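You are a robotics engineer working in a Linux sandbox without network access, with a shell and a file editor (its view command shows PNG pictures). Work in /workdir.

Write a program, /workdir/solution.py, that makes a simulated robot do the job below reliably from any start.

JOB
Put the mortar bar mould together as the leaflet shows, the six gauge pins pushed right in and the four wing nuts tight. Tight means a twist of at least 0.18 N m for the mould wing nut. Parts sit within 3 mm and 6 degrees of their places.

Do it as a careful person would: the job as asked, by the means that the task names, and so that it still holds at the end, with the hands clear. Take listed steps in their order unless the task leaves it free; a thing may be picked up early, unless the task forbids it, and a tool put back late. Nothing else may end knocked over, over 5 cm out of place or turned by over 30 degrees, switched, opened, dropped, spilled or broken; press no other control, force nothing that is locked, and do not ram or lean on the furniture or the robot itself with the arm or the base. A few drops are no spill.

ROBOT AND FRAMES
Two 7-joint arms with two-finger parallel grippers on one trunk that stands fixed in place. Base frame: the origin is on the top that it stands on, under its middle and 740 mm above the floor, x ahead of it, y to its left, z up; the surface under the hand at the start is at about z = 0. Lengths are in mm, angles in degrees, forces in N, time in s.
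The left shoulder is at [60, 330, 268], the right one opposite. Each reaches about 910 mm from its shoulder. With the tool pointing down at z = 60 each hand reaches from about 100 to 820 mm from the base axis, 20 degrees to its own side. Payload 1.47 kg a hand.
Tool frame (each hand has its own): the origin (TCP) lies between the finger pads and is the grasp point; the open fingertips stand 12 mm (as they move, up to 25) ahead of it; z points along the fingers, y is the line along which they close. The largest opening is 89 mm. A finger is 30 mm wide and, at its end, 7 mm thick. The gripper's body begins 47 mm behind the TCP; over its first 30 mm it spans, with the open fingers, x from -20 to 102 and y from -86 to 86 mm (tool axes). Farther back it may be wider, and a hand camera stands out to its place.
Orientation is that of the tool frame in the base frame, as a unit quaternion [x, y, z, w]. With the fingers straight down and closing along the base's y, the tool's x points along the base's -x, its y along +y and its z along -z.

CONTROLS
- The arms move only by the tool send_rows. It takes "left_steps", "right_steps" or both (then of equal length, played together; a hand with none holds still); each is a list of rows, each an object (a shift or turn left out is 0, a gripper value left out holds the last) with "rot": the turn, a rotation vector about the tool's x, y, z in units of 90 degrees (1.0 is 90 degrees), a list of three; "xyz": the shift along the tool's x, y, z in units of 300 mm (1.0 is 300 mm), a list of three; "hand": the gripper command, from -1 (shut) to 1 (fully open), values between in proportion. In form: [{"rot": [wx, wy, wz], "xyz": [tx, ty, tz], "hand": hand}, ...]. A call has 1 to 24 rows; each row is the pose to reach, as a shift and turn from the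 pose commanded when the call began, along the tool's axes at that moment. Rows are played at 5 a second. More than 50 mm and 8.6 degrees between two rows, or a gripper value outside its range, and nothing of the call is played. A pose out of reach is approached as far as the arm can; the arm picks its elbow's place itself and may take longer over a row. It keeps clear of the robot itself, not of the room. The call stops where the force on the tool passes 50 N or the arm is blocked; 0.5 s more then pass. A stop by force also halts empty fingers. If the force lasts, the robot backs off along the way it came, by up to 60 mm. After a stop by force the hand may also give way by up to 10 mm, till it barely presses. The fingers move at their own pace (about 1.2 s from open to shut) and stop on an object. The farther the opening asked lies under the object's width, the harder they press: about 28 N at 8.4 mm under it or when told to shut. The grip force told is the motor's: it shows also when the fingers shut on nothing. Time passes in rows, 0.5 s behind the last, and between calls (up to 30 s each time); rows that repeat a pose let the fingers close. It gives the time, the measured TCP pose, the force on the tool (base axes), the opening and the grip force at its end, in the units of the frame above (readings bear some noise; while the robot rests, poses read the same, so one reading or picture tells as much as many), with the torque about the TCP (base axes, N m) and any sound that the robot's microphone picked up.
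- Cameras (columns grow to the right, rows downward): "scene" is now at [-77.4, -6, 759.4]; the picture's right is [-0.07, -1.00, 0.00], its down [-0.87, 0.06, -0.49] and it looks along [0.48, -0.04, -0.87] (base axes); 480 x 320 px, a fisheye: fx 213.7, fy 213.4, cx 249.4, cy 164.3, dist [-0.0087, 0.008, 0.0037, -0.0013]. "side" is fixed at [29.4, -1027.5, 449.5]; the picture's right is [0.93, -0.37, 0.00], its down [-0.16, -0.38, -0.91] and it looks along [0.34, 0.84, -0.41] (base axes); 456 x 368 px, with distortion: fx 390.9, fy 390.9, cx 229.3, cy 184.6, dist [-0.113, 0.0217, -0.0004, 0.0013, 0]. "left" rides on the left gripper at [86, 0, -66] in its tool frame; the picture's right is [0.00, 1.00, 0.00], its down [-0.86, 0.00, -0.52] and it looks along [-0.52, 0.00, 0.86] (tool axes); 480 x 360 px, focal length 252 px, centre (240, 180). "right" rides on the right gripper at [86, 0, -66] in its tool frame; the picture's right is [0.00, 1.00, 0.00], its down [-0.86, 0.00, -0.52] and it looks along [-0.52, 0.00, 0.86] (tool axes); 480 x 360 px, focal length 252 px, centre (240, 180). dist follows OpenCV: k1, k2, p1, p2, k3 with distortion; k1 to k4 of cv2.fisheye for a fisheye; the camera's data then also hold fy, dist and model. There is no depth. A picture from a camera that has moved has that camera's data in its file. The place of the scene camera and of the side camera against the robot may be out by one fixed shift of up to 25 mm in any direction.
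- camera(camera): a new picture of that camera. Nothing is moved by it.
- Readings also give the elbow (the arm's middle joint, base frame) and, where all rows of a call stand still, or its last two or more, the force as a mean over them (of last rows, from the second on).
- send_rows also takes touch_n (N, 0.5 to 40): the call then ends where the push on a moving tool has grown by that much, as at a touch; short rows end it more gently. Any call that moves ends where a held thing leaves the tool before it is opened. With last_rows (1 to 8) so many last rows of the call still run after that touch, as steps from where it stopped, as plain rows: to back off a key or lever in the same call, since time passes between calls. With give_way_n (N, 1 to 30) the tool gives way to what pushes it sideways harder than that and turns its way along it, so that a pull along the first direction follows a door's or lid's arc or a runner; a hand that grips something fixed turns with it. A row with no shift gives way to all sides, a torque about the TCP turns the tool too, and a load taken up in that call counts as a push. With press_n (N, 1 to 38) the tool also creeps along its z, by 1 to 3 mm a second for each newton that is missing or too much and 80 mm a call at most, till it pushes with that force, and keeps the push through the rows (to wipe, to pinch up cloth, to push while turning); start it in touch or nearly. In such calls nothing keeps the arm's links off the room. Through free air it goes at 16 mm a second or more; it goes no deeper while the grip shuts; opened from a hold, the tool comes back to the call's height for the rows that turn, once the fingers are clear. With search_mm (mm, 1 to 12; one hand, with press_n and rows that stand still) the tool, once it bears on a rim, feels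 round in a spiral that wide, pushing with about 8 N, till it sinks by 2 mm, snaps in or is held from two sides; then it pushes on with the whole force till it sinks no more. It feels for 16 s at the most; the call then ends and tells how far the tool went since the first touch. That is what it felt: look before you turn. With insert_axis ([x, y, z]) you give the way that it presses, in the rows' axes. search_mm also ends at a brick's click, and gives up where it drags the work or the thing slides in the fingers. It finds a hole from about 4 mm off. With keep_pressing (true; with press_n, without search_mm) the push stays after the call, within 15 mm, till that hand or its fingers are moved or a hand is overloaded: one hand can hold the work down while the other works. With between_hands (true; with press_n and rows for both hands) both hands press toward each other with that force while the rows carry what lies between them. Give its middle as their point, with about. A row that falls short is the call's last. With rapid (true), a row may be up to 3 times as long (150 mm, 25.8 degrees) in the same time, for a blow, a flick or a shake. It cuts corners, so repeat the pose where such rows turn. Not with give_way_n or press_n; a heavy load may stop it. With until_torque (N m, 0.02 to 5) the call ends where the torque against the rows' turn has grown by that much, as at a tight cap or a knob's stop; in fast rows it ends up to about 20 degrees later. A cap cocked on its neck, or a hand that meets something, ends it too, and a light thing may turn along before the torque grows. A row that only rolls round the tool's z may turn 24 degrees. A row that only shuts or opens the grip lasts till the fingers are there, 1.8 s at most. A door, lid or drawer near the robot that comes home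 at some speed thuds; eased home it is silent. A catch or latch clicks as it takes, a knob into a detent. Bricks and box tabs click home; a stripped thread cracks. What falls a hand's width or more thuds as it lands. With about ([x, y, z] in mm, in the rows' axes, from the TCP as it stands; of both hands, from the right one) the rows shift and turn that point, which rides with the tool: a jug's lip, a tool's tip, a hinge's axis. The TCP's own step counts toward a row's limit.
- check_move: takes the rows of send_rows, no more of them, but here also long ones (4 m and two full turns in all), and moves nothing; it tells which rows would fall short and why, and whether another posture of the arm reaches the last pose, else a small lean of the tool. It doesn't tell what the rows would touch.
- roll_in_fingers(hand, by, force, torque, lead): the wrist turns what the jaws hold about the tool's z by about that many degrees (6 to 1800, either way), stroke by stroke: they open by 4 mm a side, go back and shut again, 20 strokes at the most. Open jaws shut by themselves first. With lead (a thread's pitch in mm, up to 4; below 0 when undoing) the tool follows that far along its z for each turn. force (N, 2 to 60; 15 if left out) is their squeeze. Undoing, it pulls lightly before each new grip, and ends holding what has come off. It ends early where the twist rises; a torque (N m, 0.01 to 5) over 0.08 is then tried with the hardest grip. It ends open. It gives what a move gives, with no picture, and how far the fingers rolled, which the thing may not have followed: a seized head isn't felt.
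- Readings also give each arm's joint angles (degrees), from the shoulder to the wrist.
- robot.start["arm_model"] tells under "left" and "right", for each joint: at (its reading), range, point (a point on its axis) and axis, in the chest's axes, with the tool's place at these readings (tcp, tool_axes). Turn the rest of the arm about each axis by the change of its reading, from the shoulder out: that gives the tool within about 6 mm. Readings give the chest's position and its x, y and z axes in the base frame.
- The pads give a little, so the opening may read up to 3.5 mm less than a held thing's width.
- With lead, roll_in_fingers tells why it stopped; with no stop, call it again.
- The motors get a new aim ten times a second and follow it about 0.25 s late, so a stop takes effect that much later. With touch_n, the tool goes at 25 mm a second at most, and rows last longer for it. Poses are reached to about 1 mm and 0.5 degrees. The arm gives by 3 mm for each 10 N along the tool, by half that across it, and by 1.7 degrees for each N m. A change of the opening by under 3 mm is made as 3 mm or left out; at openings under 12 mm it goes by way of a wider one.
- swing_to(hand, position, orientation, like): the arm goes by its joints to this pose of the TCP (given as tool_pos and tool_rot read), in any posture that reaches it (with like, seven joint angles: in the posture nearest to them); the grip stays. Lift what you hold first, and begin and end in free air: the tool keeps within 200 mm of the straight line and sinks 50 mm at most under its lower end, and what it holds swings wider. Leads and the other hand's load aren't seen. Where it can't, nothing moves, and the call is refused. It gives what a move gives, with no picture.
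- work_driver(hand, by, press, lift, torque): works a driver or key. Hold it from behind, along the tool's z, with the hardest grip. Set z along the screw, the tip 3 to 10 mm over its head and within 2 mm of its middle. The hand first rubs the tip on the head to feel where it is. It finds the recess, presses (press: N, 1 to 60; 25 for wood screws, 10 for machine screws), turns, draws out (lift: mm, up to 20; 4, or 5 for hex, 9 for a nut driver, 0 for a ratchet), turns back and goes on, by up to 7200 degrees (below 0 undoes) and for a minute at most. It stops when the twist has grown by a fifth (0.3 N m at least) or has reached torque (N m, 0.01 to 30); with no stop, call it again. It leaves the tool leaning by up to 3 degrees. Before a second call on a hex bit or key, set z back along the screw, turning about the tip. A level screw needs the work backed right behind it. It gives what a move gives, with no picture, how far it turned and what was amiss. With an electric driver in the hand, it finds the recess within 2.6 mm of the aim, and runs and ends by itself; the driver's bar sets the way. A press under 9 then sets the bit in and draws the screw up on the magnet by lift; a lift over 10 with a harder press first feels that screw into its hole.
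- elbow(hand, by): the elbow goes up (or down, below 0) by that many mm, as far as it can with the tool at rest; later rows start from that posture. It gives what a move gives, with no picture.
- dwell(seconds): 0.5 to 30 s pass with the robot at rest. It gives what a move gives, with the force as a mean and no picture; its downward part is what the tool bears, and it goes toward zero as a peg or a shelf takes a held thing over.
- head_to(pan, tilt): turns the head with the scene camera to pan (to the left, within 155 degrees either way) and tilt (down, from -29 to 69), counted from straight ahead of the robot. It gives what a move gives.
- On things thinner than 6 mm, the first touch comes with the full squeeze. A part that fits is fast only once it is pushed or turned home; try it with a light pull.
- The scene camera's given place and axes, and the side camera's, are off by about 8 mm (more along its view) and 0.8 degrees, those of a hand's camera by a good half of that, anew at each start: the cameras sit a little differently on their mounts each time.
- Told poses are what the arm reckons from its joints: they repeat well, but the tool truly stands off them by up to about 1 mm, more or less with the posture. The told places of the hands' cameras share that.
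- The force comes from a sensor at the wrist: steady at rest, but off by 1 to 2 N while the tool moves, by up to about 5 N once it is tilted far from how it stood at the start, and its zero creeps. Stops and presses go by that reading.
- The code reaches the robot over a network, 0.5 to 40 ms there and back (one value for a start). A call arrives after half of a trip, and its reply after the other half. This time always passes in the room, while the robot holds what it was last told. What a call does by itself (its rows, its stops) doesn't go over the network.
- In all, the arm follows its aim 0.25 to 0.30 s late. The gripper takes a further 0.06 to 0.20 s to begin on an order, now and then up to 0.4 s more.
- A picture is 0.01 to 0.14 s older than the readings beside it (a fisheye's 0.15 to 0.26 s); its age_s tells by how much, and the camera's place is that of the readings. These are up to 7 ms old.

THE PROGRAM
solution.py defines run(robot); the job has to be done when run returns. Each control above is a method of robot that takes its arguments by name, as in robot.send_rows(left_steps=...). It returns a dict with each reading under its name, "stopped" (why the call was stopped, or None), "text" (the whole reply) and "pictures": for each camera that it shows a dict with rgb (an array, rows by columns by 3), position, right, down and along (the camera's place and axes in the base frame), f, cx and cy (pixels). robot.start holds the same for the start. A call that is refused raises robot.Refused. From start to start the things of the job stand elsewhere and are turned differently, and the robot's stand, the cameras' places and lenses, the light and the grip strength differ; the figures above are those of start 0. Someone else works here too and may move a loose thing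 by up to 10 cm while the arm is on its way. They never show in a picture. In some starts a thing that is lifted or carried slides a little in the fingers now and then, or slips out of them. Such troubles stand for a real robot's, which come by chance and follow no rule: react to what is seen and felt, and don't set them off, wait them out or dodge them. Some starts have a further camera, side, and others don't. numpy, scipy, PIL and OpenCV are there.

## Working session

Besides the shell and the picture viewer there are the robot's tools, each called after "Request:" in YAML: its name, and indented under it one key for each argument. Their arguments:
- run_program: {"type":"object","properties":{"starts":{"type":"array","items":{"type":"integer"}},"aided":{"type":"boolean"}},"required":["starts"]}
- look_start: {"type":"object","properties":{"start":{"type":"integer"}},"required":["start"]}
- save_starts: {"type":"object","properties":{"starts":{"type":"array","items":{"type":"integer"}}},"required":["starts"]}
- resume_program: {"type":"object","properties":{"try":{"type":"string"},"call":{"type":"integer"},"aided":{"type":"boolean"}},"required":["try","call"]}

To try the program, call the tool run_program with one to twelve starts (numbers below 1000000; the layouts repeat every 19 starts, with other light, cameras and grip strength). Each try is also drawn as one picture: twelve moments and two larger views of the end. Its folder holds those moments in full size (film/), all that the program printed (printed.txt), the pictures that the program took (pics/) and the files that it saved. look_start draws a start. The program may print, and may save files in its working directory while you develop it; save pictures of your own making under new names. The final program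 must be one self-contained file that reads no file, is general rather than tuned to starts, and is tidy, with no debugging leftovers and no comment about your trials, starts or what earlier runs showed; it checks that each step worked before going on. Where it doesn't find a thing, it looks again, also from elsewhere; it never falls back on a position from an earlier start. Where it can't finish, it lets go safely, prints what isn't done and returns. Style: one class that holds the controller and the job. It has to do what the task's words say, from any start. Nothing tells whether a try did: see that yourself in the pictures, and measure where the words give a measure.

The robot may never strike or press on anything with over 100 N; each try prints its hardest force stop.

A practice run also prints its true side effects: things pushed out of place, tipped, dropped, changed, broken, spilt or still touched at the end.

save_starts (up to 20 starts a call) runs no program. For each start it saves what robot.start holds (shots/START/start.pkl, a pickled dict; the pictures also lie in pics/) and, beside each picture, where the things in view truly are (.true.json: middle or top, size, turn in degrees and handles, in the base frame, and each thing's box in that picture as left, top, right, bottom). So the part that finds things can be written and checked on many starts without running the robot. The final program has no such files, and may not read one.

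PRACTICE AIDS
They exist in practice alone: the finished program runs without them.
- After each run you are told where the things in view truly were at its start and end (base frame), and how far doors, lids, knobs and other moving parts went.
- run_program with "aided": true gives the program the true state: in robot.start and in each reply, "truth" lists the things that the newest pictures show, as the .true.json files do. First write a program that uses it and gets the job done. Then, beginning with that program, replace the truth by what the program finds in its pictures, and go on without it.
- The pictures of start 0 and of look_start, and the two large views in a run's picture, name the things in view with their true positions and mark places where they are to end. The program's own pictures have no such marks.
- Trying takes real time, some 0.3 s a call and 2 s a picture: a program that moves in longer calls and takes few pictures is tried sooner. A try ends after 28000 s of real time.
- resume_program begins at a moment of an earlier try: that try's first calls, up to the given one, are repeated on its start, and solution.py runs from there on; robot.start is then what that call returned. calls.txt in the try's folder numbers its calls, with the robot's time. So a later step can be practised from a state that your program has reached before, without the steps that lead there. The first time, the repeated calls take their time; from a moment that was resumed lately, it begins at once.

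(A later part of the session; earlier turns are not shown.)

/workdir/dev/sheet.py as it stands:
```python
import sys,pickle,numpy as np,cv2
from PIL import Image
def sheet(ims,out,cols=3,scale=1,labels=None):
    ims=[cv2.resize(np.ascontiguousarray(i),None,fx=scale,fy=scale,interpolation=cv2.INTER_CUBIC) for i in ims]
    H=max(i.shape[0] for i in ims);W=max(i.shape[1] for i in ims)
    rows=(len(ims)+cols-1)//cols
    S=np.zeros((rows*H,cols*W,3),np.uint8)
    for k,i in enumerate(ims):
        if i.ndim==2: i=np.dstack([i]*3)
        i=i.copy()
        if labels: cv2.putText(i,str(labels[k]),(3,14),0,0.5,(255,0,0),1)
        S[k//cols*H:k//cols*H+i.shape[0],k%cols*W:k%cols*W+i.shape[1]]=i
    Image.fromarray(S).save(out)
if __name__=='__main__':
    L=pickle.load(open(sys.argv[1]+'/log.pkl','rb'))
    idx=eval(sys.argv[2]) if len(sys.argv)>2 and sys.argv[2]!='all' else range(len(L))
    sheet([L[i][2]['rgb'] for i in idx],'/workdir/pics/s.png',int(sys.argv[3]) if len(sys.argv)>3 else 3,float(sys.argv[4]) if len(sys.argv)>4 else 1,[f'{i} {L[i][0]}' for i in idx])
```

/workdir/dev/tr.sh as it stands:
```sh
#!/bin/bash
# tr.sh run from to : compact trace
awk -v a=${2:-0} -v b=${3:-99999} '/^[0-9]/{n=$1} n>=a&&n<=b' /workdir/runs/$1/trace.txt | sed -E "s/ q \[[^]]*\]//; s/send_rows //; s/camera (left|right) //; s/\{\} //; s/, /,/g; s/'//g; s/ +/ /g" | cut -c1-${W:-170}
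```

```bash
cd /workdir/dev; cat i_plan.py i_see.py i_work.py z_dev.py r2.py r3.py v.py
```

```text
    # ------------------------------------------------------------ choosing what to take, and how

    def seat(self, kind, i):
        """Where a part belongs, going by the base and the end plates as they were last seen."""
        if kind == 'wall':
            a, b = (carry(self.plates[k], (sign * GROOVES[i], 3, 0)) for k, sign in ((0, -1), (1, 1)))
            return self.base @ flat(*(a + b)[:2] / 2, np.degrees(np.arctan2(b[1] - a[1], b[0] - a[0])), BASE_TOP)
        if kind == 'pin':
            return self.base @ self.plates[i // 3] @ inv(PLACES['plate'][i // 3]) @ PLACES[kind][i]
        return self.base @ PLACES[kind][i]

    def rate_holds(self, hand, holds, chains, solids):
        """stations() for a list of chains for each hold; both results are indexed by hold and chain."""
        chains = np.array(chains)
        costs, joints = np.zeros(chains.shape[:2]), np.zeros(chains.shape[:2] + (7,))
        for opening in {option.opening for option in holds}:
            same = np.array([option.opening == opening for option in holds])
            cost, start = self.stations(hand, np.concatenate(chains[same]), hand_spheres(opening), solids)
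            costs[same], joints[same] = cost.reshape(same.sum(), -1), start.reshape(same.sum(), -1, 7)
        return costs, joints

    def takes(self, hand, holds, poses, solids):
        """What it costs to pick up or set down a part at these poses."""
        chains = [[descent(pose @ inv(option.grip)) for pose in poses] for option in holds]
        return self.rate_holds(hand, holds, chains, solids)

    def puts(self, hand, kind, holds):
        """The free seats as (place, spin), and what it costs to bring a part to them."""
        seats, costs, joints = [], [], []
        for i in set(range(COUNT[kind])) - self.fitted[kind]:
            chains = [[approach(kind, self.seat(kind, i) @ turn(z=spin), option.grip) for spin in SPINS[kind]]
                      for option in holds]
            cost, start = self.rate_holds(hand, holds, chains, self.mould((kind, i)) + self.clutter())
            seats += [(i, spin) for spin in SPINS[kind]]
            costs.append(np.where([[option.final] for option in holds], cost, np.inf))
            joints.append(start)
        return seats, np.hstack(costs), np.hstack(joints)

    def plan(self, kind):
        """The cheapest pick of a loose part; one that can go straight to a seat comes before any other."""
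        picks, onward = [], {}
        for hand, part in itertools.product(HANDS, [part for part in self.loose if part.kind == kind]):
            holds = HOLDS[stance(part)]
            costs, joints = self.takes(hand, holds, [part.pose], self.mould() + self.clutter(part))
            if np.isfinite(costs).any() and (hand, stance(part)) not in onward:
                onward[hand, stance(part)] = self.puts(hand, kind, holds)[1].min(axis=1)
            for k in np.flatnonzero(np.isfinite(costs[:, 0])):
                cost = costs[k, 0] + holds[k].cost + self.effort(hand, joints[k, 0]) + 2 * (1 - part.trust)
                cost += min(onward[hand, stance(part)][k], 20) + 3 * part.misses + self.dice.uniform(0, part.misses)
                picks.append(Bag(hand=hand, part=part, hold=holds[k], joints=joints[k, 0], cost=cost, slide=None))
        if not picks and kind in HALF:
            picks = [drag for drag in (self.plan_drag(part) for part in self.loose if part.kind == kind) if drag]
        return min(picks, key=lambda pick: pick.cost, default=None)

    def free_spots(self, radius):
        """Spots on the bench with that much room round them, the handiest first."""
        spots = plane_grid((120, 560), (-480, 481), 40.0).reshape(-1, 3)
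        inside = carry(inv(self.leaflet), spots)[:, :2]
        spots = spots[np.all((inside > BENCH[0] + radius + 40) & (inside < BENCH[2] - radius - 40), axis=1)]
        solids = self.room() + self.mould() + self.clutter()
        space = clearance(spots[:, None] + 8 * UP, np.zeros(1), solids) - radius
        spots, space = spots[space > 5], space[space > 5]
        return spots[np.argsort(np.linalg.norm(spots - (300, 0, 0), axis=1) - 3 * np.minimum(space, 50))]

    def plan_relay(self):
        """A free spot to set the load down, from where one of the hands can take it to a seat."""
        load, solids = self.load, self.mould() + self.clutter()
        holds = HOLDS[load.stance]
        onward = {hand: self.puts(hand, load.kind, holds)[1].min(axis=1) + [option.cost for option in holds]
                  for hand in HANDS}
        leads = []
        for spot in self.free_spots(45)[:40]:
            poses = [flat(spot[0], spot[1], yaw) @ RESTS[load.stance] for yaw in range(0, 360, 20)]
            costs, joints = (a[0] for a in self.takes(self.hand, [load], poses, solids))
            body = load_spheres(load.kind, np.eye(4))
            costs[clearance(carry_all(np.array(poses), body[:, :3]), body[:, 3], solids + self.room()) < 20] = np.inf
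            if np.isfinite(costs).any():
                costs += np.min([(self.takes(hand, holds, poses, solids)[0] + onward[hand][:, None]).min(axis=0)
                                 for hand in HANDS], axis=0).clip(max=20)
                best = costs.argmin()
                leads.append(Bag(pose=poses[best], joints=joints[best], cost=costs[best]))
            if sum(lead.cost < 20 for lead in leads) >= 4:
                break
        if not leads:
            raise Mishap(f'no free spot for the {load.kind}')
        return min(leads, key=lambda lead: lead.cost)

    def plan_drag(self, part):
        """A way to slide a bar from a spot where its middle can't be reached to one where it can."""
        solids, body = self.mould() + self.clutter(part), load_spheres(part.kind, np.eye(4))
        ends = []
        for x, y, yaw in self.dice.normal(size=(600, 3)) * (50, 50, 20):
            end = part.pose @ flat(x, y, yaw)
            swept = np.array([blend(part.pose, end, share) for share in np.linspace(0.1, 1, 10)])
            space = clearance(carry_all(swept, body[:, :3]), body[:, 3], solids + self.room())
            if space.min() > 4 and space[-1] > 12 and self.on_bench(Bag(kind=part.kind, pose=end), 110):
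                ends.append(end)
        if not ends:
            return None
        onward = np.min([self.takes(hand, HOLDS[part.kind], ends, solids)[0].min(axis=0) for hand in HANDS], axis=0)
        onward += [gap(end, part.pose) / 60 + swing_angle(end, part.pose) / 30 for end in ends]
        drags = []
        for hand, option in itertools.product(HANDS, drag_holds(part.kind)):
            if not np.isfinite(self.takes(hand, [option], [part.pose], solids)[0][0, 0]):
                continue
            chains = [descent(part.pose @ inv(option.grip)) + [blend(part.pose, end, 0.5) @ inv(option.grip)]
                      + descent(end @ inv(option.grip))[::-1] for end in ends]
            costs, joints = self.stations(hand, chains, hand_spheres(option.opening), solids)
            n = (costs + onward).argmin()
            drags.append(Bag(hand=hand, part=part, hold=option, joints=joints[n], slide=inv(part.pose) @ ends[n],
                             cost=costs[n] + onward[n] + option.cost))
        return min((drag for drag in drags if np.isfinite(drag.cost)), key=lambda drag: drag.cost, default=None)

    # ------------------------------------------------------------ seeing the mould and the load

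    def fit_mould(self, view, reaches):
        """Fit the base, and the end plates with their play on the studs."""
        solids = [(kind, self.seat(kind, i)) for kind in ('wall', 'pin') for i in self.fitted[kind]]
        solids += [(part.kind, part.pose) for part in self.loose]
        solids += [(self.load.kind, view.tool @ self.load.grip)] if self.load else []
        others = [planes for kind, pose in solids for planes in placed_solids(SHAPES[kind], inv(view.camera) @ pose)]
        others += [prism_solid(ngon(19, 8), 0, 28, inv(view.camera) @ self.seat('nut', i)) for i in self.fitted['nut']]
        level = shift(z=-self.base[2, 3]) @ self.base
        start = inv(view.camera) @ level

        def plates(x):
            return [place @ flat(*x[4 + 3 * i:7 + 3 * i]) for i, place in enumerate(PLACES['plate'])]

        def layout(x):
            base = start @ flat(*x[:4])
            items = [(view, SHAPES['plate'], base @ plates(x)[i], others, False) for i in self.fitted['plate']]
            upright = [planes for _, body, local, _, _ in items for planes in placed_solids(body, local)]
            return items + [(view, SHAPES['base'], base, others + upright, False)]

        result = fit(layout, (4, 4, 2, 0.15) + (0.3, 0.3, 0.15) * 2, reaches)
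        result.base, result.plates = level @ flat(*result.x[:4]), plates(result.x)
        return result

    def sight_mould(self, view):
        """Bring the mould's place up to date; the job goes back to planning if it has been moved."""
        result = self.fit_mould(view, (6, 4, 3, 2, 1.5))
        if result.score < 0.5:
            self.base_lost = True
            raise Mishap('the base is not where it was')
        self.base, self.plates = result.base, result.plates
        return result

    def fit_load(self, view, grip, spread, pitch=0.0, reaches=(6, 4, 3, 2, 1.5)):
        """Fit the load between the fingers; spread is about the pads, in the tool's axes less that pitch."""
        mount = inv(view.camera) @ view.tool
        fingers = [box_solid(box, mount) for box in finger_boxes(view.width)]
        pivot = shift(self.load.pad[0], 0, self.load.pad[1]) @ turn(y=-pitch)

        def moved(x):
            return pivot @ nudge(x) @ inv(pivot) @ grip

        result = fit(lambda x: [(view, SHAPES[self.load.kind], mount @ moved(x), fingers, False)], spread, reaches)
        result.grip = moved(result.x)
        return result

    def sight_load(self, view):
        """Find how the load sits between the fingers, where it may have slid or swivelled."""
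        load = self.load
        result = self.fit_load(view, load.grip @ inv(load.bias), LOOSE_FIT)
        if result.score < 0.5:
            raise Mishap(f'the {load.kind} is not seen between the fingers')
        load.grip = result.grip @ load.bias
        return result

    def note_grip(self):
        """While the load still rests on the bench its height and pitch are known, which trues later fits."""
        view, load = self.look(), self.load
        resting = self.fit_load(view, load.grip, (2, 0.3, 0.001, 0.001, 0.001, 0.2), load.pitch)
        if resting.score > 0.5:
            load.grip = resting.grip
            load.bias = inv(self.fit_load(view, load.grip, LOOSE_FIT).grip) @ load.grip
        return resting

    # ------------------------------------------------------------ picking up and setting down

    def move(self, goal, **options):
        stopped = self.glide(goal, **options)
        if stopped:
            raise Mishap(f'a move was cut short: {stopped}')

    def locate(self, part):
        """Look for a part where it was seen last; forget it if it is no longer there."""
        view = self.look()
        self.mask_bench(view)
        if part.kind in HALF and view.bench_warm is not None:
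            solids = self.mould() + self.clutter(part)
            pose = fit_flat(view, part.kind, part.pose, solids, (4, 4, 3, 0.3), (7, 5, 3, 2, 1.5)).pose
            if bar_merit(view, part.kind, pose, solids, 1) > 0.45:
                part.pose, part.misses = pose, part.misses + 1
                return part
        self.loose = [other for other in self.loose if other is not part]
        self.take_stock(view, part.spot)
        for other in self.loose:
            if stance(other) == stance(part) and np.linalg.norm(other.spot - part.spot) < 12:
                other.misses = part.misses + 1
                twins = [other.pose] + [other.pose @ turn(z=180)] * (part.kind in ('wall', 'nut'))
                other.pose = min(twins, key=lambda pose: swing_angle(pose, part.pose))
                if swing_angle(other.pose, part.pose) < 20:
                    return other
        raise Mishap(f'the {part.kind} is not where it was')

    def grasp(self, pick):
        """Go to a part, look closely and shut the fingers on it."""
        option = pick.hold
        self.use(pick.hand)
        self.jaws(option.opening + 20)
        self.travel(pick.joints, HOVER @ pick.part.pose @ inv(option.grip))
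        part = self.locate(pick.part)
        self.jaws(option.opening)
        self.move(shift(z=40) @ part.pose @ inv(option.grip), step=20, rest=1)
        view, solids = self.look(), self.mould() + self.clutter(part)
        seen = fit_flat(view, part.kind, part.pose, solids, (3, 3, 4, 0.3), (6, 4, 3, 2, 1.5))
        if part.kind == 'plate' and groove_side(view, seen.pose) < 0:
            part.pose = seen.pose @ turn(z=180)
            raise Mishap('the plate stands the other way round')
        if seen.score < 0.4:
            raise Mishap(f'the {part.kind} is not clear to see')
        part.pose = shift(z=RESTS[stance(part)][2, 3] - seen.pose[2, 3]) @ seen.pose
        goal = part.pose @ inv(option.grip)
        self.move(shift(z=32) @ goal, step=10)
        self.move(goal, step=5, touch_n=6)
        width = self.jaws(0)
        if abs(width - option.width) > 2.5:
            self.jaws(option.opening)
            raise Mishap(f'the {part.kind} was not caught')
        return part

    def pick_up(self, pick):
        part = self.grasp(pick)
        self.loose = [other for other in self.loose if other is not part]
        self.loads[self.hand] = Bag(**vars(pick.hold), kind=part.kind, stance=stance(part), misses=part.misses,
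                                    bias=np.eye(4))
        self.load.grip = inv(self.tool()) @ part.pose
        self.note_grip()
        self.move(HOVER @ self.aim, step=15)
        self.sight_load(self.look())

    def drag(self, pick):
        part = self.grasp(pick)
        part.pose = part.pose @ pick.slide
        part.spot = middle(part.kind, part.pose)
        self.glide(part.pose @ inv(pick.hold.grip), step=5, touch_n=15)
        self.jaws(pick.hold.opening)
        self.move(HOVER @ self.aim)

    def let_go(self):
        self.jaws(self.load.opening)
        self.loads[self.hand] = None

    def set_aside(self):
        """Set the load down on a free spot, to take it anew."""
        load, spot = self.load, self.plan_relay()
        self.travel(spot.joints, HOVER @ spot.pose @ inv(load.grip))
        self.sight_load(self.look())
        self.move(shift(z=6) @ spot.pose @ inv(load.grip), step=15)
        self.glide(shift(z=-0.3) @ spot.pose @ inv(load.grip), step=1, touch_n=4)
        self.let_go()
        self.loose.append(Bag(kind=load.kind, pose=spot.pose, spot=middle(load.kind, spot.pose), trust=0.8,
                              misses=load.misses - 1))
        self.move(HOVER @ self.aim)

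    # ------------------------------------------------------------ fitting the parts

    def line_up(self, target, back, watch=True):
        """Steer the load to target(), always coming from back, so that the joints' friction errs the same way."""
        for _ in range(4):
            goal = target() @ inv(self.load.grip)
            self.move(shift(*back) @ goal, step=15)
            self.move(goal, step=3, rest=1)
            view = self.look()
            self.sight_load(view)
            if watch:
                self.sight_mould(view)
            miss = inv(target()) @ view.tool @ self.load.grip
            print('   # miss', miss[:3, 3].round(2), rotvec(miss).round(2), file=self.robot.f)
            ends = [(x, 0, 0) for x in BOXES[self.load.kind][:2]]
            if np.abs(carry(miss, ends) - ends)[:, :2].max() < 0.35 and abs(miss[2, 3]) < 0.5:
                break

    def deliver(self):
        """Bring the load to the handiest free seat, or else to a spot from where it can go there."""
        load = self.load
        seats, costs, joints = self.puts(self.hand, load.kind, [load])
        costs = costs[0] + self.effort(self.hand, joints[0])
        if not np.isfinite(costs.min()):
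            self.set_aside()
            return
        i, spin = seats[costs.argmin()]

        def seat():
            return self.seat(load.kind, i) @ turn(z=spin)

        self.travel(joints[0, costs.argmin()], approach(load.kind, seat(), load.grip)[0])
        view = self.look()
        self.sight_load(view)
        self.sight_mould(view)
        {'pin': self.push_pin, 'nut': self.start_nut}.get(load.kind, self.lower_bar)(seat)
        self.fitted[load.kind].add(i)

    def lower_bar(self, seat):
        entry = STUD_TOP - BASE_TOP if self.load.kind == 'plate' else BAR_HEIGHT
        self.line_up(lambda: shift(z=entry + 3) @ seat(), 8 * UP, self.load.kind == 'wall')
        self.glide(shift(z=-7) @ self.aim, step=1, rest=2)
        self.glide(shift(z=-entry + 2) @ self.aim, step=2.5, give_way_n=1.5, touch_n=12)
        self.let_go()
        self.move(HOVER @ self.aim, step=20)

    def push_pin(self, seat):
        self.move(shift(z=32) @ seat() @ PIN_OUT @ inv(self.load.grip), step=15)
        self.line_up(lambda: seat() @ PIN_OUT, -5 * seat()[:3, 0])
        self.glide(seat() @ shift(x=2) @ inv(self.load.grip), step=2, touch_n=8)
        self.let_go()
        self.move(shift(z=35) @ self.aim, step=15)
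        self.move(shift(z=45) @ self.aim)

    def start_nut(self, seat):
        self.line_up(lambda: shift(z=STUD_TOP - MOULD_TOP + 3) @ seat(), 8 * UP)
        self.glide(shift(z=THREAD_START - 1) @ seat() @ inv(self.load.grip), step=1, rest=2, touch_n=3)
        self.let_go()
        self.move(HOVER @ self.aim, step=20)

    def install(self, kind):
        while len(self.fitted[kind]) < COUNT[kind]:
            pick = self.plan(kind)
            if pick.slide is not None:
                self.drag(pick)
            else:
                self.pick_up(pick)
                self.deliver()

import pickle, time, os, copy, traceback
np.set_printoptions(precision=2,suppress=True,linewidth=200)
NAMES={'plate':'end plate','wall':'mould wall','pin':'gauge pin','nut':'mould wing nut'}
class Spy:
    "logs pictures, states and truth for offline work"
    def __init__(s,robot):
        s.r=robot; s.Refused=robot.Refused; s.start=robot.start; s.truth=robot.start.get('truth'); s.job=None; s.n=0; s.T=time.time(); s.calls=0; s.f=open('trace.txt','w')
    def __getattr__(s,name):
        def call(**k):
            s.calls+=1
            try: o=getattr(s.r,name)(**k)
            except s.r.Refused as e:
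                print(s.calls,name,'REFUSED',e,file=s.f,flush=True); raise
            j=s.job
            if name=='camera':
                s.truth=o.get('truth'); s.n+=1
                where=[f.name for f in traceback.extract_stack() if f.name not in('call','look','<module>')][-3:]
                pickle.dump(dict(picture=o['pictures'][k['camera']],camera=k['camera'],truth=s.truth,state=j.snapshot(),where=where,call=s.calls),open(f'v{s.n:03d}.pkl','wb'))
                print(s.calls,'camera',k['camera'],f'v{s.n:03d}',where,file=s.f,flush=True)
            elif name!='check_move':
                h=j.hand; extra=[l for l in o['text'].split('\n') if (':' not in l[:26] or l.startswith(('sound','heard'))) and 'joints allow' not in l and not l.startswith('stopped')]
                print(s.calls,name,h,len(k.get(h+'_steps',[])),{a:b for a,b in k.items() if a in('touch_n','press_n','search_mm','until_torque','give_way_n')},'t',o['t'],o[h+'_tool_pos'],'F',o[h+'_ft_force'],'T',o[h+'_wrist_torque'],'w',o[h+'_width'],o[h+'_grip_force'],'q',np.round(o[h+'_joint angles']).astype(int).tolist(),(o['stopped'] or '')[:90],extra or '',file=s.f,flush=True)
            return o
        return call
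class Dev(Assembler):
    def snapshot(s):
        d={k:v for k,v in vars(s).items() if k not in('robot','now','dice') and not callable(v)}
        d['now']={k:v for k,v in s.now.items() if k not in('pictures','truth')}
        return d
    def say(s,*a):
        print(f"[{s.robot.calls} t={s.now['t']} real={time.time()-s.robot.T:.0f}]",*a); print('   #',*a,file=s.robot.f,flush=True)
    def truth(s,kind,spot):
        L=[t for t in s.robot.truth or [] if t['name']==NAMES.get(kind,'mould base')]
        if L:
            t=min(L,key=lambda t:np.linalg.norm(np.array(t['centre'])-spot)); return np.array(t['centre']),t['yaw'],t['tilt']
    def err(s,kind,pose):
        t=s.truth(kind,middle(kind,pose) if kind in BOXES else pose[:3,3])
        if t is None: return 'unseen'
        m=middle(kind,pose) if kind in BOXES else pose[:3,3]
        return f"err{np.round(m-t[0],1)} yaw{wrap(heading(pose)-t[1]-90*(kind=='plate'),180):.1f} tilt{t[2]}"
    def sight_load(s,view):
        g=s.load.grip
        try: r=super().sight_load(view)
        except Mishap as m: s.say(m); raise
        d=inv(g)@r.grip; print('   # load',s.load.kind,f'{r.score:.2f}',r.count,r.x.round(2),s.err(s.load.kind,view.tool@r.grip),file=s.robot.f,flush=True); return r
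    def note_grip(s):
        r=super().note_grip(); b=s.load.bias; print('   # note',f'{r.score:.2f}',r.count,r.x.round(2),'bias',b[:3,3].round(2),rotvec(b).round(2),file=s.robot.f)
    def fit_mould(s,view,reaches):
        r=super().fit_mould(view,reaches); print('   # mould',f'{r.score:.2f}',r.count,r.x.round(2),s.err('base',r.base),file=s.robot.f,flush=True); return r
def resumed(robot,path):
    spy=Spy(robot); j=Dev.__new__(Dev); vars(j).update(pickle.load(open('/workdir/runs/'+path+'.pkl','rb'))['state']); j.robot=spy; spy.job=j; j.dice=np.random.default_rng(0); return j
def tell(j,w=''):
    print(w,j.reading('tool_pos'),'F',j.reading('ft_force'),'T',j.reading('wrist_torque'),'w',j.reading('width'),(j.now['stopped'] or '')[:230])
def true(j,kind):
    j.look(); p=j.tool()[:3,3]; L=[t for t in j.robot.truth if t['name']==NAMES[kind]]
    if L: t=min(L,key=lambda t:np.linalg.norm(np.array(t['centre'])-p)); print('   truth',t['centre'],t['yaw'],t['tilt'],t.get('foot_top_z'))
def run(robot):
    spy=Spy(robot); j=Dev(spy); spy.job=j
    j.get_bearings()
    for hand in HANDS[::-1]:
        j.use(hand); j.calibrate()
    j.read_leaflet(); j.say('leaflet',j.leaflet[:3,3],heading(j.leaflet))
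    j.search(lambda: all(j.missing(k)<=0 for k in COUNT)); j.say('missing',{k:j.missing(k) for k in COUNT},spy.n)
    for k in COUNT: j.install(k); j.say('done',k)
def run(robot):
    j=resumed(robot,'010_start0/v015'); j.take_stock(j.look())
    for k in COUNT: j.install(k); j.say('done',k)
"python3 v.py run n n n : pictures with model overlay"
from dbg import *
run=sys.argv[1]; ims=[]; scale=int(os.environ.get('Z',1))
for n in sys.argv[2:]:
    j,v,d=restore(f'/workdir/runs/{run}/v{int(n):03d}.pkl'); C=inv(v.camera)
    if os.environ.get('RAW'): ims.append(cv2.resize(v.rgb,None,fx=scale,fy=scale,interpolation=cv2.INTER_CUBIC)); continue
    try:
        if j.load: j.sight_load(v)
    except Mishap as m: print(m)
    r=j.fit_mould(v,(6,4,3,2,1.5)); print(n,d['where'],'mould',round(r.score,2),r.count)
    if r.score>.5: j.base,j.plates=r.base,r.plates
    I={}
    things=[(k,j.seat(k,i)) for k in('wall','pin') for i in j.fitted[k]]+[('plate',j.base@j.plates[i]) for i in j.fitted['plate']]
    bl=[p for k,t in things for p in placed_solids(SHAPES[k],C@t)]
    draw([(v,SHAPES['base'],C@j.base,bl,False)]+[(v,SHAPES[k],C@t,[],False) for k,t in things if k=='plate'],scale,(255,0,0),I)
    draw([(v,SHAPES[p.kind],C@p.pose,[],False) for p in j.loose],scale,(0,0,255),I)
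    if j.load: draw([(v,SHAPES[j.load.kind],C@v.tool@j.load.grip,[],False)],scale,(255,255,0),I)
    ims+=list(I.values())
sheet(ims,'/workdir/pics/s.png',min(len(ims),3 if scale==1 else 2),1)
```

```bash
cd /workdir/dev; cat f_find.py; cd /workdir/dev; ./tr.sh 014_start0
```

```text
# ---------------------------------------------------------------- finding things in pictures

def make_view(picture, correction=np.eye(4)):
    axes = np.column_stack([picture['right'], picture['down'], picture['along']])
    told = frame(picture['position'], Rotation.from_matrix(axes).as_matrix())
    image = cv2.GaussianBlur(picture['rgb'].astype(np.float32), (0, 0), 0.6)
    logs = np.log(image + 8)
    return Bag(image=image, told=told, camera=told @ correction, tool=told @ inv(CAMERA_MOUNT),
               f=np.array([picture['f'], picture.get('fy', picture['f'])]), dist=picture.get('dist'),
               centre=np.array([picture['cx'], picture['cy']]) - 0.5, free=np.ones(image.shape[:2], np.float32),
               warm=logs[..., 0] - logs[..., 2], green=logs[..., 1] - logs[..., 0], light=logs.mean(axis=2))


def cover(view, corners, mask=None, value=0.0):
    """Paint over the outline of a convex body, given by its corners."""
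    local = carry(inv(view.camera), corners)
    front, behind = local[local[:, 2] >= 10], local[local[:, 2] < 10]
    cuts = [a + (b - a) * (a[2] - 10) / (a[2] - b[2]) for a in front for b in behind]
    if len(front):
        pixels = project(view, np.vstack([front] + cuts), np.eye(4))
        hull = cv2.convexHull(np.clip(pixels * 8, -3e5, 3e5).astype(np.int32))
        cv2.fillConvexPoly(view.free if mask is None else mask, hull, value, shift=3)


def cover_spheres(view, spheres):
    cube = box_corners((-1, 1, -1, 1, -1, 1))
    ball = np.vstack([cube * 0.62, np.eye(3) * 1.07, np.eye(3) * -1.07])
    for sphere in spheres:
        if carry(inv(view.camera), sphere[:3])[2] > 0.3 * sphere[3]:
            cover(view, sphere[:3] + ball * sphere[3])


def plane_grid(x_range, y_range, step, z=0.0):
    x, y = np.meshgrid(np.arange(*x_range, step), np.arange(*y_range, step), indexing='ij')
    return np.dstack([x, y, np.full(x.shape, z)]).astype(float)


def read(view, channel, points):
    """A channel's values at places in the room, and whether the picture shows these places."""
    pixels = project(view, points)
    shown = sample(view.free, pixels, cv2.BORDER_CONSTANT) > 0.99
    return sample(channel, pixels), shown & (carry(inv(view.camera), points)[..., 2] > 10)


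def edge_evidence(view, pixels, along, blur=1.0):
    """0 to 1: whether the picture has an edge of that direction at these pixels."""
    cache = vars(view).setdefault('tensors', {})
    if blur not in cache:
        gx, gy = (cv2.Scharr(view.image, cv2.CV_32F, i, 1 - i) / 32 for i in (1, 0))
        tensor = np.dstack([(gx * gx).mean(axis=2), (gx * gy).mean(axis=2), (gy * gy).mean(axis=2)])
        cache[blur] = cv2.GaussianBlur(tensor, (0, 0), blur)
    j = sample(cache[blur], pixels)
    u, v = along[..., 0], along[..., 1]
    across = np.sqrt(np.maximum(j[..., 0] * v * v - 2 * j[..., 1] * u * v + j[..., 2] * u * u, 0))
    lengthwise = np.sqrt(np.maximum(j[..., 0] * u * u + 2 * j[..., 1] * u * v + j[..., 2] * v * v, 0))
    strength = np.maximum(across - 1.3 * lengthwise - 0.5, 0)
    return strength / (strength + 3)


def edge_scores(view, points, tangents, locals_, blur):
    """The edge evidence of the same samples under many frames, as seen from the camera."""
    turned = np.swapaxes(locals_[:, :3, :3], 1, 2)
    placed = points @ turned + locals_[:, None, :3, 3]
    pixels = project(view, placed, np.eye(4))
    along = unit(project(view, placed + tangents @ turned, np.eye(4)) - pixels)
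    return edge_evidence(view, pixels, along, blur), pixels


def spot_base(view, around=None):
    """The green base, roughly: a frame that may be out by a quarter turn."""
    step = 4.0
    grid = plane_grid((-100, 900), (-700, 700), step, BASE_TOP)
    (green, shown), (light, _) = (read(view, channel, grid) for channel in (view.green, view.light))
    shown &= light > np.log(20)
    near = shown & (np.linalg.norm(grid - ((330, 0, 0) if around is None else around), axis=2) < 400)
    if near.sum() < 500:
        return None
    is_green = shown & (green > np.percentile(green[near], 25) + 0.2)
    is_green = ndimage.binary_opening(ndimage.binary_closing(is_green, iterations=4), iterations=6)
    labels, count = ndimage.label(is_green)
    patches = [grid[labels == i + 1] for i in range(count)]
    patches = [p for p in patches if 0.3 < len(p) * step ** 2 / (204 * 216) < 1.4]
    if not patches:
        return None
    origin = np.zeros(3) if around is None else around
    patch = max(patches, key=lambda p: min(len(p) * step ** 2, 43000) - 20 * np.linalg.norm(p.mean(axis=0) - origin))
    (x, y), _, yaw = cv2.minAreaRect(patch[:, :2].astype(np.float32))
    return flat(x, y, yaw)


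def leaflet_match(views, poses):
    """How well the leaflet's light sheet and dark figures show at each of the poses (-1 to 1)."""
    up, side = np.meshgrid(np.arange(8, 300, 14.0), np.arange(-203, 210, 14.0), indexing='ij')
    dark = (np.abs(side + 128) < 50) & (np.abs(up - 62) < 52)
    for y, x, wide, high in ((24, 62, 75, 46), (150, 185, 50, 28), (48, 188, 30, 18), (-55, 190, 38, 24)):
        dark |= np.abs(side - y) / wide + np.abs(up - x) / high < 1
    places = carry_all(poses @ LEAFLET_FACE, np.column_stack([up.ravel(), side.ravel(), np.zeros(up.size)]))
    total = 0
    for view in views:
        blur = 6 * view.f[0] / np.linalg.norm(places.mean(axis=(0, 1)) - view.camera[:3, 3])
        value, shown = read(view, cv2.GaussianBlur(np.exp(view.light), (0, 0), blur), places)
        count = np.maximum(shown.sum(axis=1, keepdims=True), 1)
        a, b = ((c - (c * shown).sum(axis=1, keepdims=True) / count) * shown for c in (value, -1.0 * dark.ravel()))
        total += (a * b).sum(1) / np.sqrt(((a * a).sum(1) + 1) * ((b * b).sum(1) + 15))
    return total / len(views)


def settle_leaflet(views, pose):
    for size in (16, 12, 8, 4, 2):
        poses = np.array([pose @ flat(size * i, size * j, size * k / 4)
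                          for i, j, k in itertools.product((-1, 0, 1), repeat=3)])
        match = leaflet_match(views, poses)
        pose = poses[match.argmax()]
    return Bag(pose=pose, match=float(match.max()))


def spot_leaflet(views, base):
    """The leaflet's foot, with x pointing away from its reader; it stands somewhere behind the base."""
    leads = []
    for yaw in np.arange(-120, 121, 7.5):
        poses = np.array([flat(*base[:2, 3], yaw) @ shift(x, y)
                          for x in range(130, 440, 24) for y in range(-240, 241, 24)])
        match = leaflet_match(views[-1:], poses)
        leads.append((match.max(), poses[match.argmax()]))
    leads.sort(key=lambda lead: -lead[0])
    return max((settle_leaflet(views, pose) for _, pose in leads[:5]), key=lambda found: found.match)


def guess_camera(views):
    """The hand camera's shift on its mount, roughly, from the fingers' outline at several openings."""
    offsets = np.array(list(itertools.product(np.arange(-18, 19, 1.5), np.arange(-18, 19, 1.5), range(-15, 16, 3))))
    locals_ = np.repeat(inv(CAMERA_MOUNT)[None], len(offsets), axis=0)
    locals_[:, :3, 3] -= offsets
    total = 0
    for view in views:
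        body = finger_shape(view.width)
        evidence, pixels = edge_scores(view, body.points[::3], body.tangents[::3], locals_, 1.8)
        pads = [(x, s * (view.width / 2 + 3), fingertip(view.width) - z) for s in (1, -1)
                for x, z in ((15, 5), (15, 15), (0, 4), (-11, 5), (-11, 20))]
        light = sample(view.light, project(view, carry_all(locals_, pads), np.eye(4)))
        total += evidence.mean(axis=1) - 0.3 * light.mean(axis=1)
    return shift(*offsets[total.argmax()])


def fit_level(view, body, pose, pivot, blockers, spread, reaches):
    """Fit a thing that rests on something level: shift, turn about the upright, and a little height."""
    blockers = [planes @ view.camera for planes in blockers]

    def place(x):
        return shift(*pivot) @ flat(*x) @ shift(*-pivot) @ pose

    result = fit(lambda x: [(view, body, inv(view.camera) @ place(x), blockers, False)], spread, reaches)
    result.pose = place(result.x)
    return result


def fit_flat(view, kind, pose, blockers=(), spread=(6, 6, 6, 0.5), reaches=(4, 3, 2, 1.5)):
    result = fit_level(view, SHAPES[kind], pose, middle(kind, pose), blockers, spread, reaches)
    result.kind = kind
    return result


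def bar_merit(view, kind, pose, blockers, least_ends=2):
    """0 to 1: how well a bar's ends, its other edges and its colour show where they should."""
    local = inv(view.camera) @ pose
    edges = seen_edges(view, SHAPES[kind], local, [planes @ view.camera for planes in blockers])
    found, contrast = find_edges(view, edges, 2)
    good = (np.abs(found) < 0.9) * np.clip((contrast - 1.5) / 4, 0, 1)
    length = HALF[kind][0]
    x, z = edges.points[:, 0], edges.points[:, 2]
    ends = [good[at_end].mean() for at_end in (x > length - 0.5, x < 0.5 - length) if at_end.sum() >= 3]
    line = carry(pose, [(v, -1.5 * (kind == 'plate'), BAR_HEIGHT) for v in np.linspace(-0.8, 0.8, 17) * length])
    warm, shown = read(view, view.warm, line)
    if shown.mean() < 0.5 or len(ends) < least_ends or (z > 39).sum() < 40:
        return 0.0
    grey = np.mean(np.clip((view.bench_warm - warm[shown]) / 0.15, 0, 1))
    return float(grey * (good.mean() + min(ends)) / 2)


def groove_side(view, pose):
    """Above 0 if a plate's grooves are on its +y side, below 0 if on the other."""
    contrast = []
    for side in (1, -1):
        grooves = [(x + d, side * 4.7, BAR_HEIGHT) for x in GROOVES for d in (-2.5, 2.5)]
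        lands = [(x + 4.2 * d, side * 4.7, BAR_HEIGHT) for x in GROOVES for d in (-2.5, 2.5)]
        (a, shown), (b, also) = (read(view, view.image, carry(pose, p)) for p in (grooves, lands))
        both = shown & also
        contrast.append(np.linalg.norm((a - b)[both].mean(axis=0)) if both.any() else 0.0)
    return (contrast[0] - contrast[1]) / (sum(contrast) + 6)


def find_bars(view, blockers=(), around=None):
    """Upright walls and end plates: every long straight edge is tried as a bar's top edge."""
    grey = np.clip(np.exp(view.light) - 8 + 60 * (view.warm - view.bench_warm), 0, 255)
    detector = cv2.createLineSegmentDetector(cv2.LSD_REFINE_STD, 0.8, 0.6, 1.2)
    channels = (grey, view.image[..., 2], np.clip(150 + 300 * (view.warm - view.bench_warm), 0, 255))
    segments = [detector.detect(c.astype(np.uint8))[0] for c in channels]
    segments = np.vstack([np.zeros((0, 1, 4))] + [s for s in segments if s is not None]).reshape(-1, 2, 2)
    segments = segments[sample(view.open, segments.mean(axis=1)) > 0.5]
    guesses = []
    for a, b in on_plane(view, segments, BAR_HEIGHT):
        span = np.linalg.norm(b - a)
        if not 30 < span < 230 or (around is not None and np.linalg.norm((a + b)[:2] / 2 - around[:2]) > 230):
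            continue
        line = flat(*(a + b)[:2] / 2, np.degrees(np.arctan2(b[1] - a[1], b[0] - a[0])))
        for (kind, (length, half)), side in itertools.product(HALF.items(), (1, -1)):
            slack = max(length - span / 2, 0) + 6
            poses = np.array([line @ shift(x, side * half) for x in np.arange(-slack, slack, 3.0)])
            guesses.append((kind,) + rate_bars(view, kind, poses))
    tried, bars = [], []
    for kind, merit, pose in sorted(guesses, key=lambda g: -g[1])[:60]:
        if merit < 0.2 or any(k == kind and gap(p, pose) < 5 for k, p in tried) or len(tried) > 20:
            continue
        tried.append((kind, pose))
        bar = fit_flat(view, kind, pose, blockers, spread=(4, 4, 3, 0.3), reaches=(3, 2, 1.5))
        if kind == 'plate':
            pose = bar.pose @ turn(z=180 * (groove_side(view, bar.pose) < 0))
            bar = fit_flat(view, kind, pose, blockers, spread=(2, 2, 1, 0.3), reaches=(2, 1.5))
        bar.merit, bar.whole = bar_merit(view, kind, bar.pose, blockers), True
        bars.append(bar)
    kept = []
    for bar in sorted(bars, key=lambda b: -b.merit):
        overlaps = any(np.all(np.abs(carry(inv(k.pose), bar.pose[:3, 3])[:2]) < (120, 30)) for k in kept)
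        if bar.merit > 0.4 and not overlaps:
            kept.append(bar)
    return kept


def rate_bars(view, kind, poses):
    """The best of some guesses at a bar, by the edges and the greyness of its top and by its foot."""
    length, half = HALF[kind]
    xs = np.linspace(-0.95, 0.95, 12) * length
    near = np.sign(carry(inv(poses[0]), view.camera[:3, 3])[1]) * half
    sides = [(x, y, z) for y, z in ((half, BAR_HEIGHT), (-half, BAR_HEIGHT), (near, 0)) for x in xs]
    ends = [(s * length, y * half, BAR_HEIGHT) for s in (1, -1) for y in (-0.4, 0, 0.4)]
    tangents = np.array([(1, 0, 0)] * len(sides) + [(0, 1, 0)] * len(ends), float)
    evidence, _ = edge_scores(view, np.array(sides + ends), tangents, inv(view.camera) @ poses, 1.0)
    top = np.array([(x, -0.2 * half, BAR_HEIGHT) for x in xs]) @ np.swapaxes(poses[:, :3, :3], 1, 2)
    pixels = project(view, top + poses[:, None, :3, 3])
    grey = np.clip((view.bench_warm - sample(view.warm, pixels)) / 0.15, 0, 1)
    grey *= sample(view.open, pixels, cv2.BORDER_CONSTANT)
    merit = grey.mean(axis=1) * (0.65 * evidence[:, :len(sides)].mean(1) + 0.35 * evidence[:, len(sides):].mean(1))
    return float(merit.max()), poses[merit.argmax()]


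def silhouette(view, pieces, pose, corner, size, zoom):
    canvas = np.zeros((size[1] * zoom, size[0] * zoom), np.uint8)
    for piece in pieces:
        pixels = (project(view, carry(pose, piece)) - corner + 0.5) * zoom - 0.5
        cv2.fillConvexPoly(canvas, cv2.convexHull((pixels * 16).astype(np.int32)), 255, shift=4)
    return cv2.resize(canvas, tuple(size), interpolation=cv2.INTER_AREA) / 255.0


def brass_map(view):
    return np.clip((view.warm - view.bench_warm - 0.14) / 0.24, 0, 1)


def brass_match(view, kind, pose, brass, corner):
    """How well a pin or nut at pose explains a patch of the brass map, and the shift (px) that would help."""
    size, body = brass.shape[::-1], SHAPES[kind]
    window = np.s_[corner[1]:corner[1] + size[1], corner[0]:corner[0] + size[0]]
    drawn = silhouette(view, body.brass, pose, corner, size, 3) * view.free[window]
    merit = np.minimum(drawn, brass).sum() / max(np.maximum(drawn, brass).sum(), 1)
    if kind == 'pin':
        shaft = carry(pose, [(x, y, 0.5) for x in (8, 12, 16, 20) for y in (-1, 1)])
        warm, shown = read(view, view.warm, shaft)
        shown &= ~hidden(shaft, view.camera[:3, 3], placed_solids(body, pose)[:1])
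        grey = np.clip((view.bench_warm - warm[shown]) / 0.15, 0, 1)
        merit += 0.3 * (grey.sum() + 0.5) / (len(grey) + 1) - 0.17
    if drawn.sum() < 3:
        return 0.0, np.zeros(2)
    return merit, (np.array(ndimage.center_of_mass(brass)) - ndimage.center_of_mass(drawn))[::-1]


def find_brass(view, blockers=(), around=None):
    """Pins, standing nuts and lying nuts on the bench, told apart by their outlines."""
    brass = brass_map(view) * view.open
    labels, _ = ndimage.label(ndimage.binary_dilation(brass > 0.5, iterations=2))
    things = []
    for i, box in enumerate(ndimage.find_objects(labels)):
        pixel = np.array(ndimage.center_of_mass(brass[box] * (labels[box] == i + 1)))[::-1]
        pixel += (box[1].start, box[0].start)
        spot = on_plane(view, pixel, 8.0)
        scale = view.f[0] / carry(inv(view.camera), spot)[2]
        area = (brass[box] * (labels[box] == i + 1)).sum() / scale ** 2
        if not 70 < area < 900 or scale < 0.4 or (around is not None and np.linalg.norm((spot - around)[:2]) > 150):
            continue
        low = np.maximum(pixel - 34 * scale, 0).astype(int)
        window = np.s_[low[1]:int(pixel[1] + 34 * scale), low[0]:int(pixel[0] + 34 * scale)]
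        own = labels[window] == i + 1
        patch = np.maximum(brass[window] * own, ndimage.binary_fill_holes(own & (brass[window] > 0.5)) * 0.9)
        options = []
        for kind, rest, yaws in (('pin', shift(x=8) @ PIN_LYING, 360), ('nut', NUT_LYING, 360), ('nut', np.eye(4), 180)):
            rated = []
            for yaw in range(0, yaws, 15):
                pose = flat(spot[0], spot[1], yaw) @ rest
                pose = shift(*(on_plane(view, pixel + brass_match(view, kind, pose, patch, low)[1], 8.0) - spot)) @ pose
                rated.append((brass_match(view, kind, pose, patch, low)[0], pose))
            for merit, pose in sorted(rated, key=lambda r: -r[0])[:2]:
                options.append(Bag(kind=kind, pose=pose, merit=merit))
        lead = max(option.merit for option in options)
        fitted = []
        for option in options:
            if option.merit > lead - 0.12:
                thing = fit_flat(view, option.kind, option.pose, blockers, (2, 2, 10, 0.3), (2.5, 2, 1.5))
                thing.merit = brass_match(view, thing.kind, thing.pose, patch, low)[0] + 0.2 * (thing.score - 0.7)
                fitted.append(thing)
        thing = max(fitted, key=lambda t: t.merit)
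        thing.whole = bool(np.all(view.open[window][ndimage.binary_dilation(own)] > 0.5)) and \
            min(box[0].start, box[1].start, brass.shape[0] - box[0].stop, brass.shape[1] - box[1].stop) > 0
        if thing.merit > 0.4:
            things.append(thing)
    return things

1 v001 [_run_module_as_main,_run_code,run]
2 swing_to left 0 t 74.7 [528.1,-63.2,532.8] F [0.5,-0.6,0.3] T [0.05,0.08,-0.04] w 87.6 0.1 
3 swing_to left 0 t 76.9 [414.2,328.7,735.7] F [-0.3,0.3,0.6] T [0.03,0.05,-0.05] w 87.6 0.0 
4 right 1 t 78.4 [412.5,-330.1,736.9] F [-0.2,-0.6,-0.2] T [0.06,-0.04,0.05] w 56.0 0.1 
5 swing_to right 0 t 80.9 [518.6,-6.2,477.7] F [-0.3,-0.4,-0.1] T [0.06,-0.04,0.0] w 56.0 0.1 
6 swing_to right 0 t 83.4 [259.4,229.7,138.7] F [-0.1,-0.3,0.1] T [0.05,-0.01,-0.01] w 56.0 0.1 
7 v002 [pick_up,grasp,locate]
8 right 1 t 84.6 [259.4,229.7,138.7] F [-0.3,-0.3,-0.1] T [0.04,-0.04,0.0] w 36.0 0.0 
9 right 5 t 86.2 [260.7,229.5,78.4] F [-0.3,-0.1,0.2] T [0.02,-0.05,0.0] w 36.0 0.0 
10 v003 [install,pick_up,grasp]
11 right 1 t 87.2 [259.9,227.3,71.7] F [-0.4,0.0,0.2] T [0.02,-0.05,0.01] w 36.0 0.0 
12 right 7 {touch_n: 6} t 89.1 [259.5,227.8,39.4] F [-0.4,-0.2,0.0] T [0.04,-0.07,0.01] w 36.0 0.0 
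13 right 1 t 90.7 [259.7,227.8,39.5] F [0.1,-0.5,0.3] T [0.02,-0.04,-0.08] w 12.0 27.6 
14 v004 [pick_up,note_grip,note_grip]
 # note 0.43 142 [ 0.35 -0.19 0. -0. -0. -0.33] bias [0. 0. 0.] [0. 0. 0.]
15 right 7 t 92.7 [259.3,227.2,139.2] F [-0.7,-0.3,-7.4] T [0.02,-0.11,0.01] w 12.0 27.8 
16 v005 [run,install,pick_up]
 # the plate is not seen between the fingers
```

```bash
cd /workdir/dev; cat dbg.py; Z=2 python3 v.py 014_start0 4 5
```

```text
import pickle,sys,glob,os,time,json
sys.path.insert(0,'/workdir/dev')
from sheet import sheet
open('/tmp/all.py','w').write(''.join(open(f).read() for f in sorted(glob.glob('/workdir/dev/[a-i]_*.py'))+['/workdir/dev/z_dev.py']))
exec(compile(open('/tmp/all.py').read(),'/tmp/all.py','exec'))
np.set_printoptions(precision=2,suppress=True,linewidth=200)
S=lambda s:pickle.load(open(f'/workdir/shots/{s}/start.pkl','rb'))
def draw(items,scale=2,colour=(255,0,0),ims=None):
    ims={} if ims is None else ims
    for view,body,local,bl,own in items:
        if id(view) not in ims: ims[id(view)]=cv2.resize(view.rgb,None,fx=scale,fy=scale,interpolation=cv2.INTER_CUBIC)
        im=ims[id(view)]; e=seen_edges(view,body,local,bl,own)
        for p in (e.pixels+.5)*scale-.5: cv2.circle(im,(int(round(p[0])),int(round(p[1]))),0 if scale<3 else 1,colour,-1)
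    return list(ims.values())
def restore(path):
    d=pickle.load(open(path,'rb')); j=Dev.__new__(Dev); vars(j).update(d['state']); j.dice=np.random.default_rng(0)
    j.robot=Bag(truth=d['truth'],camera=lambda camera:{'pictures':{camera:d['picture']}},calls=0,T=0,f=open('/dev/null','w'))
    v=None
    if d['camera']!='scene': v=j.look(); v.rgb=d['picture']['rgb']
    return j,v,d
def shots(run,word=''):
    out=[]
    for p in sorted(glob.glob(f'/workdir/runs/{run}/v*.pkl')):
        if word in ' '.join(pickle.load(open(p,'rb'))['where']): out.append(p)
    return out
def layout(s):
    "all true things of a layout"
    T={}
    for f in glob.glob(f'/workdir/shots/{s%19}/pics/*.true.json'):
        for t in json.load(open(f))['things']: T[tuple(t['centre'])]=t
    return list(T.values())
[0 t=90.7 real=1798448084] the plate is not seen between the fingers
the plate is not seen between the fingers
4 ['pick_up', 'note_grip', 'note_grip'] mould 0.79 48
[0 t=92.7 real=1798448084] the plate is not seen between the fingers
the plate is not seen between the fingers
5 ['run', 'install', 'pick_up'] mould 0.75 179
```

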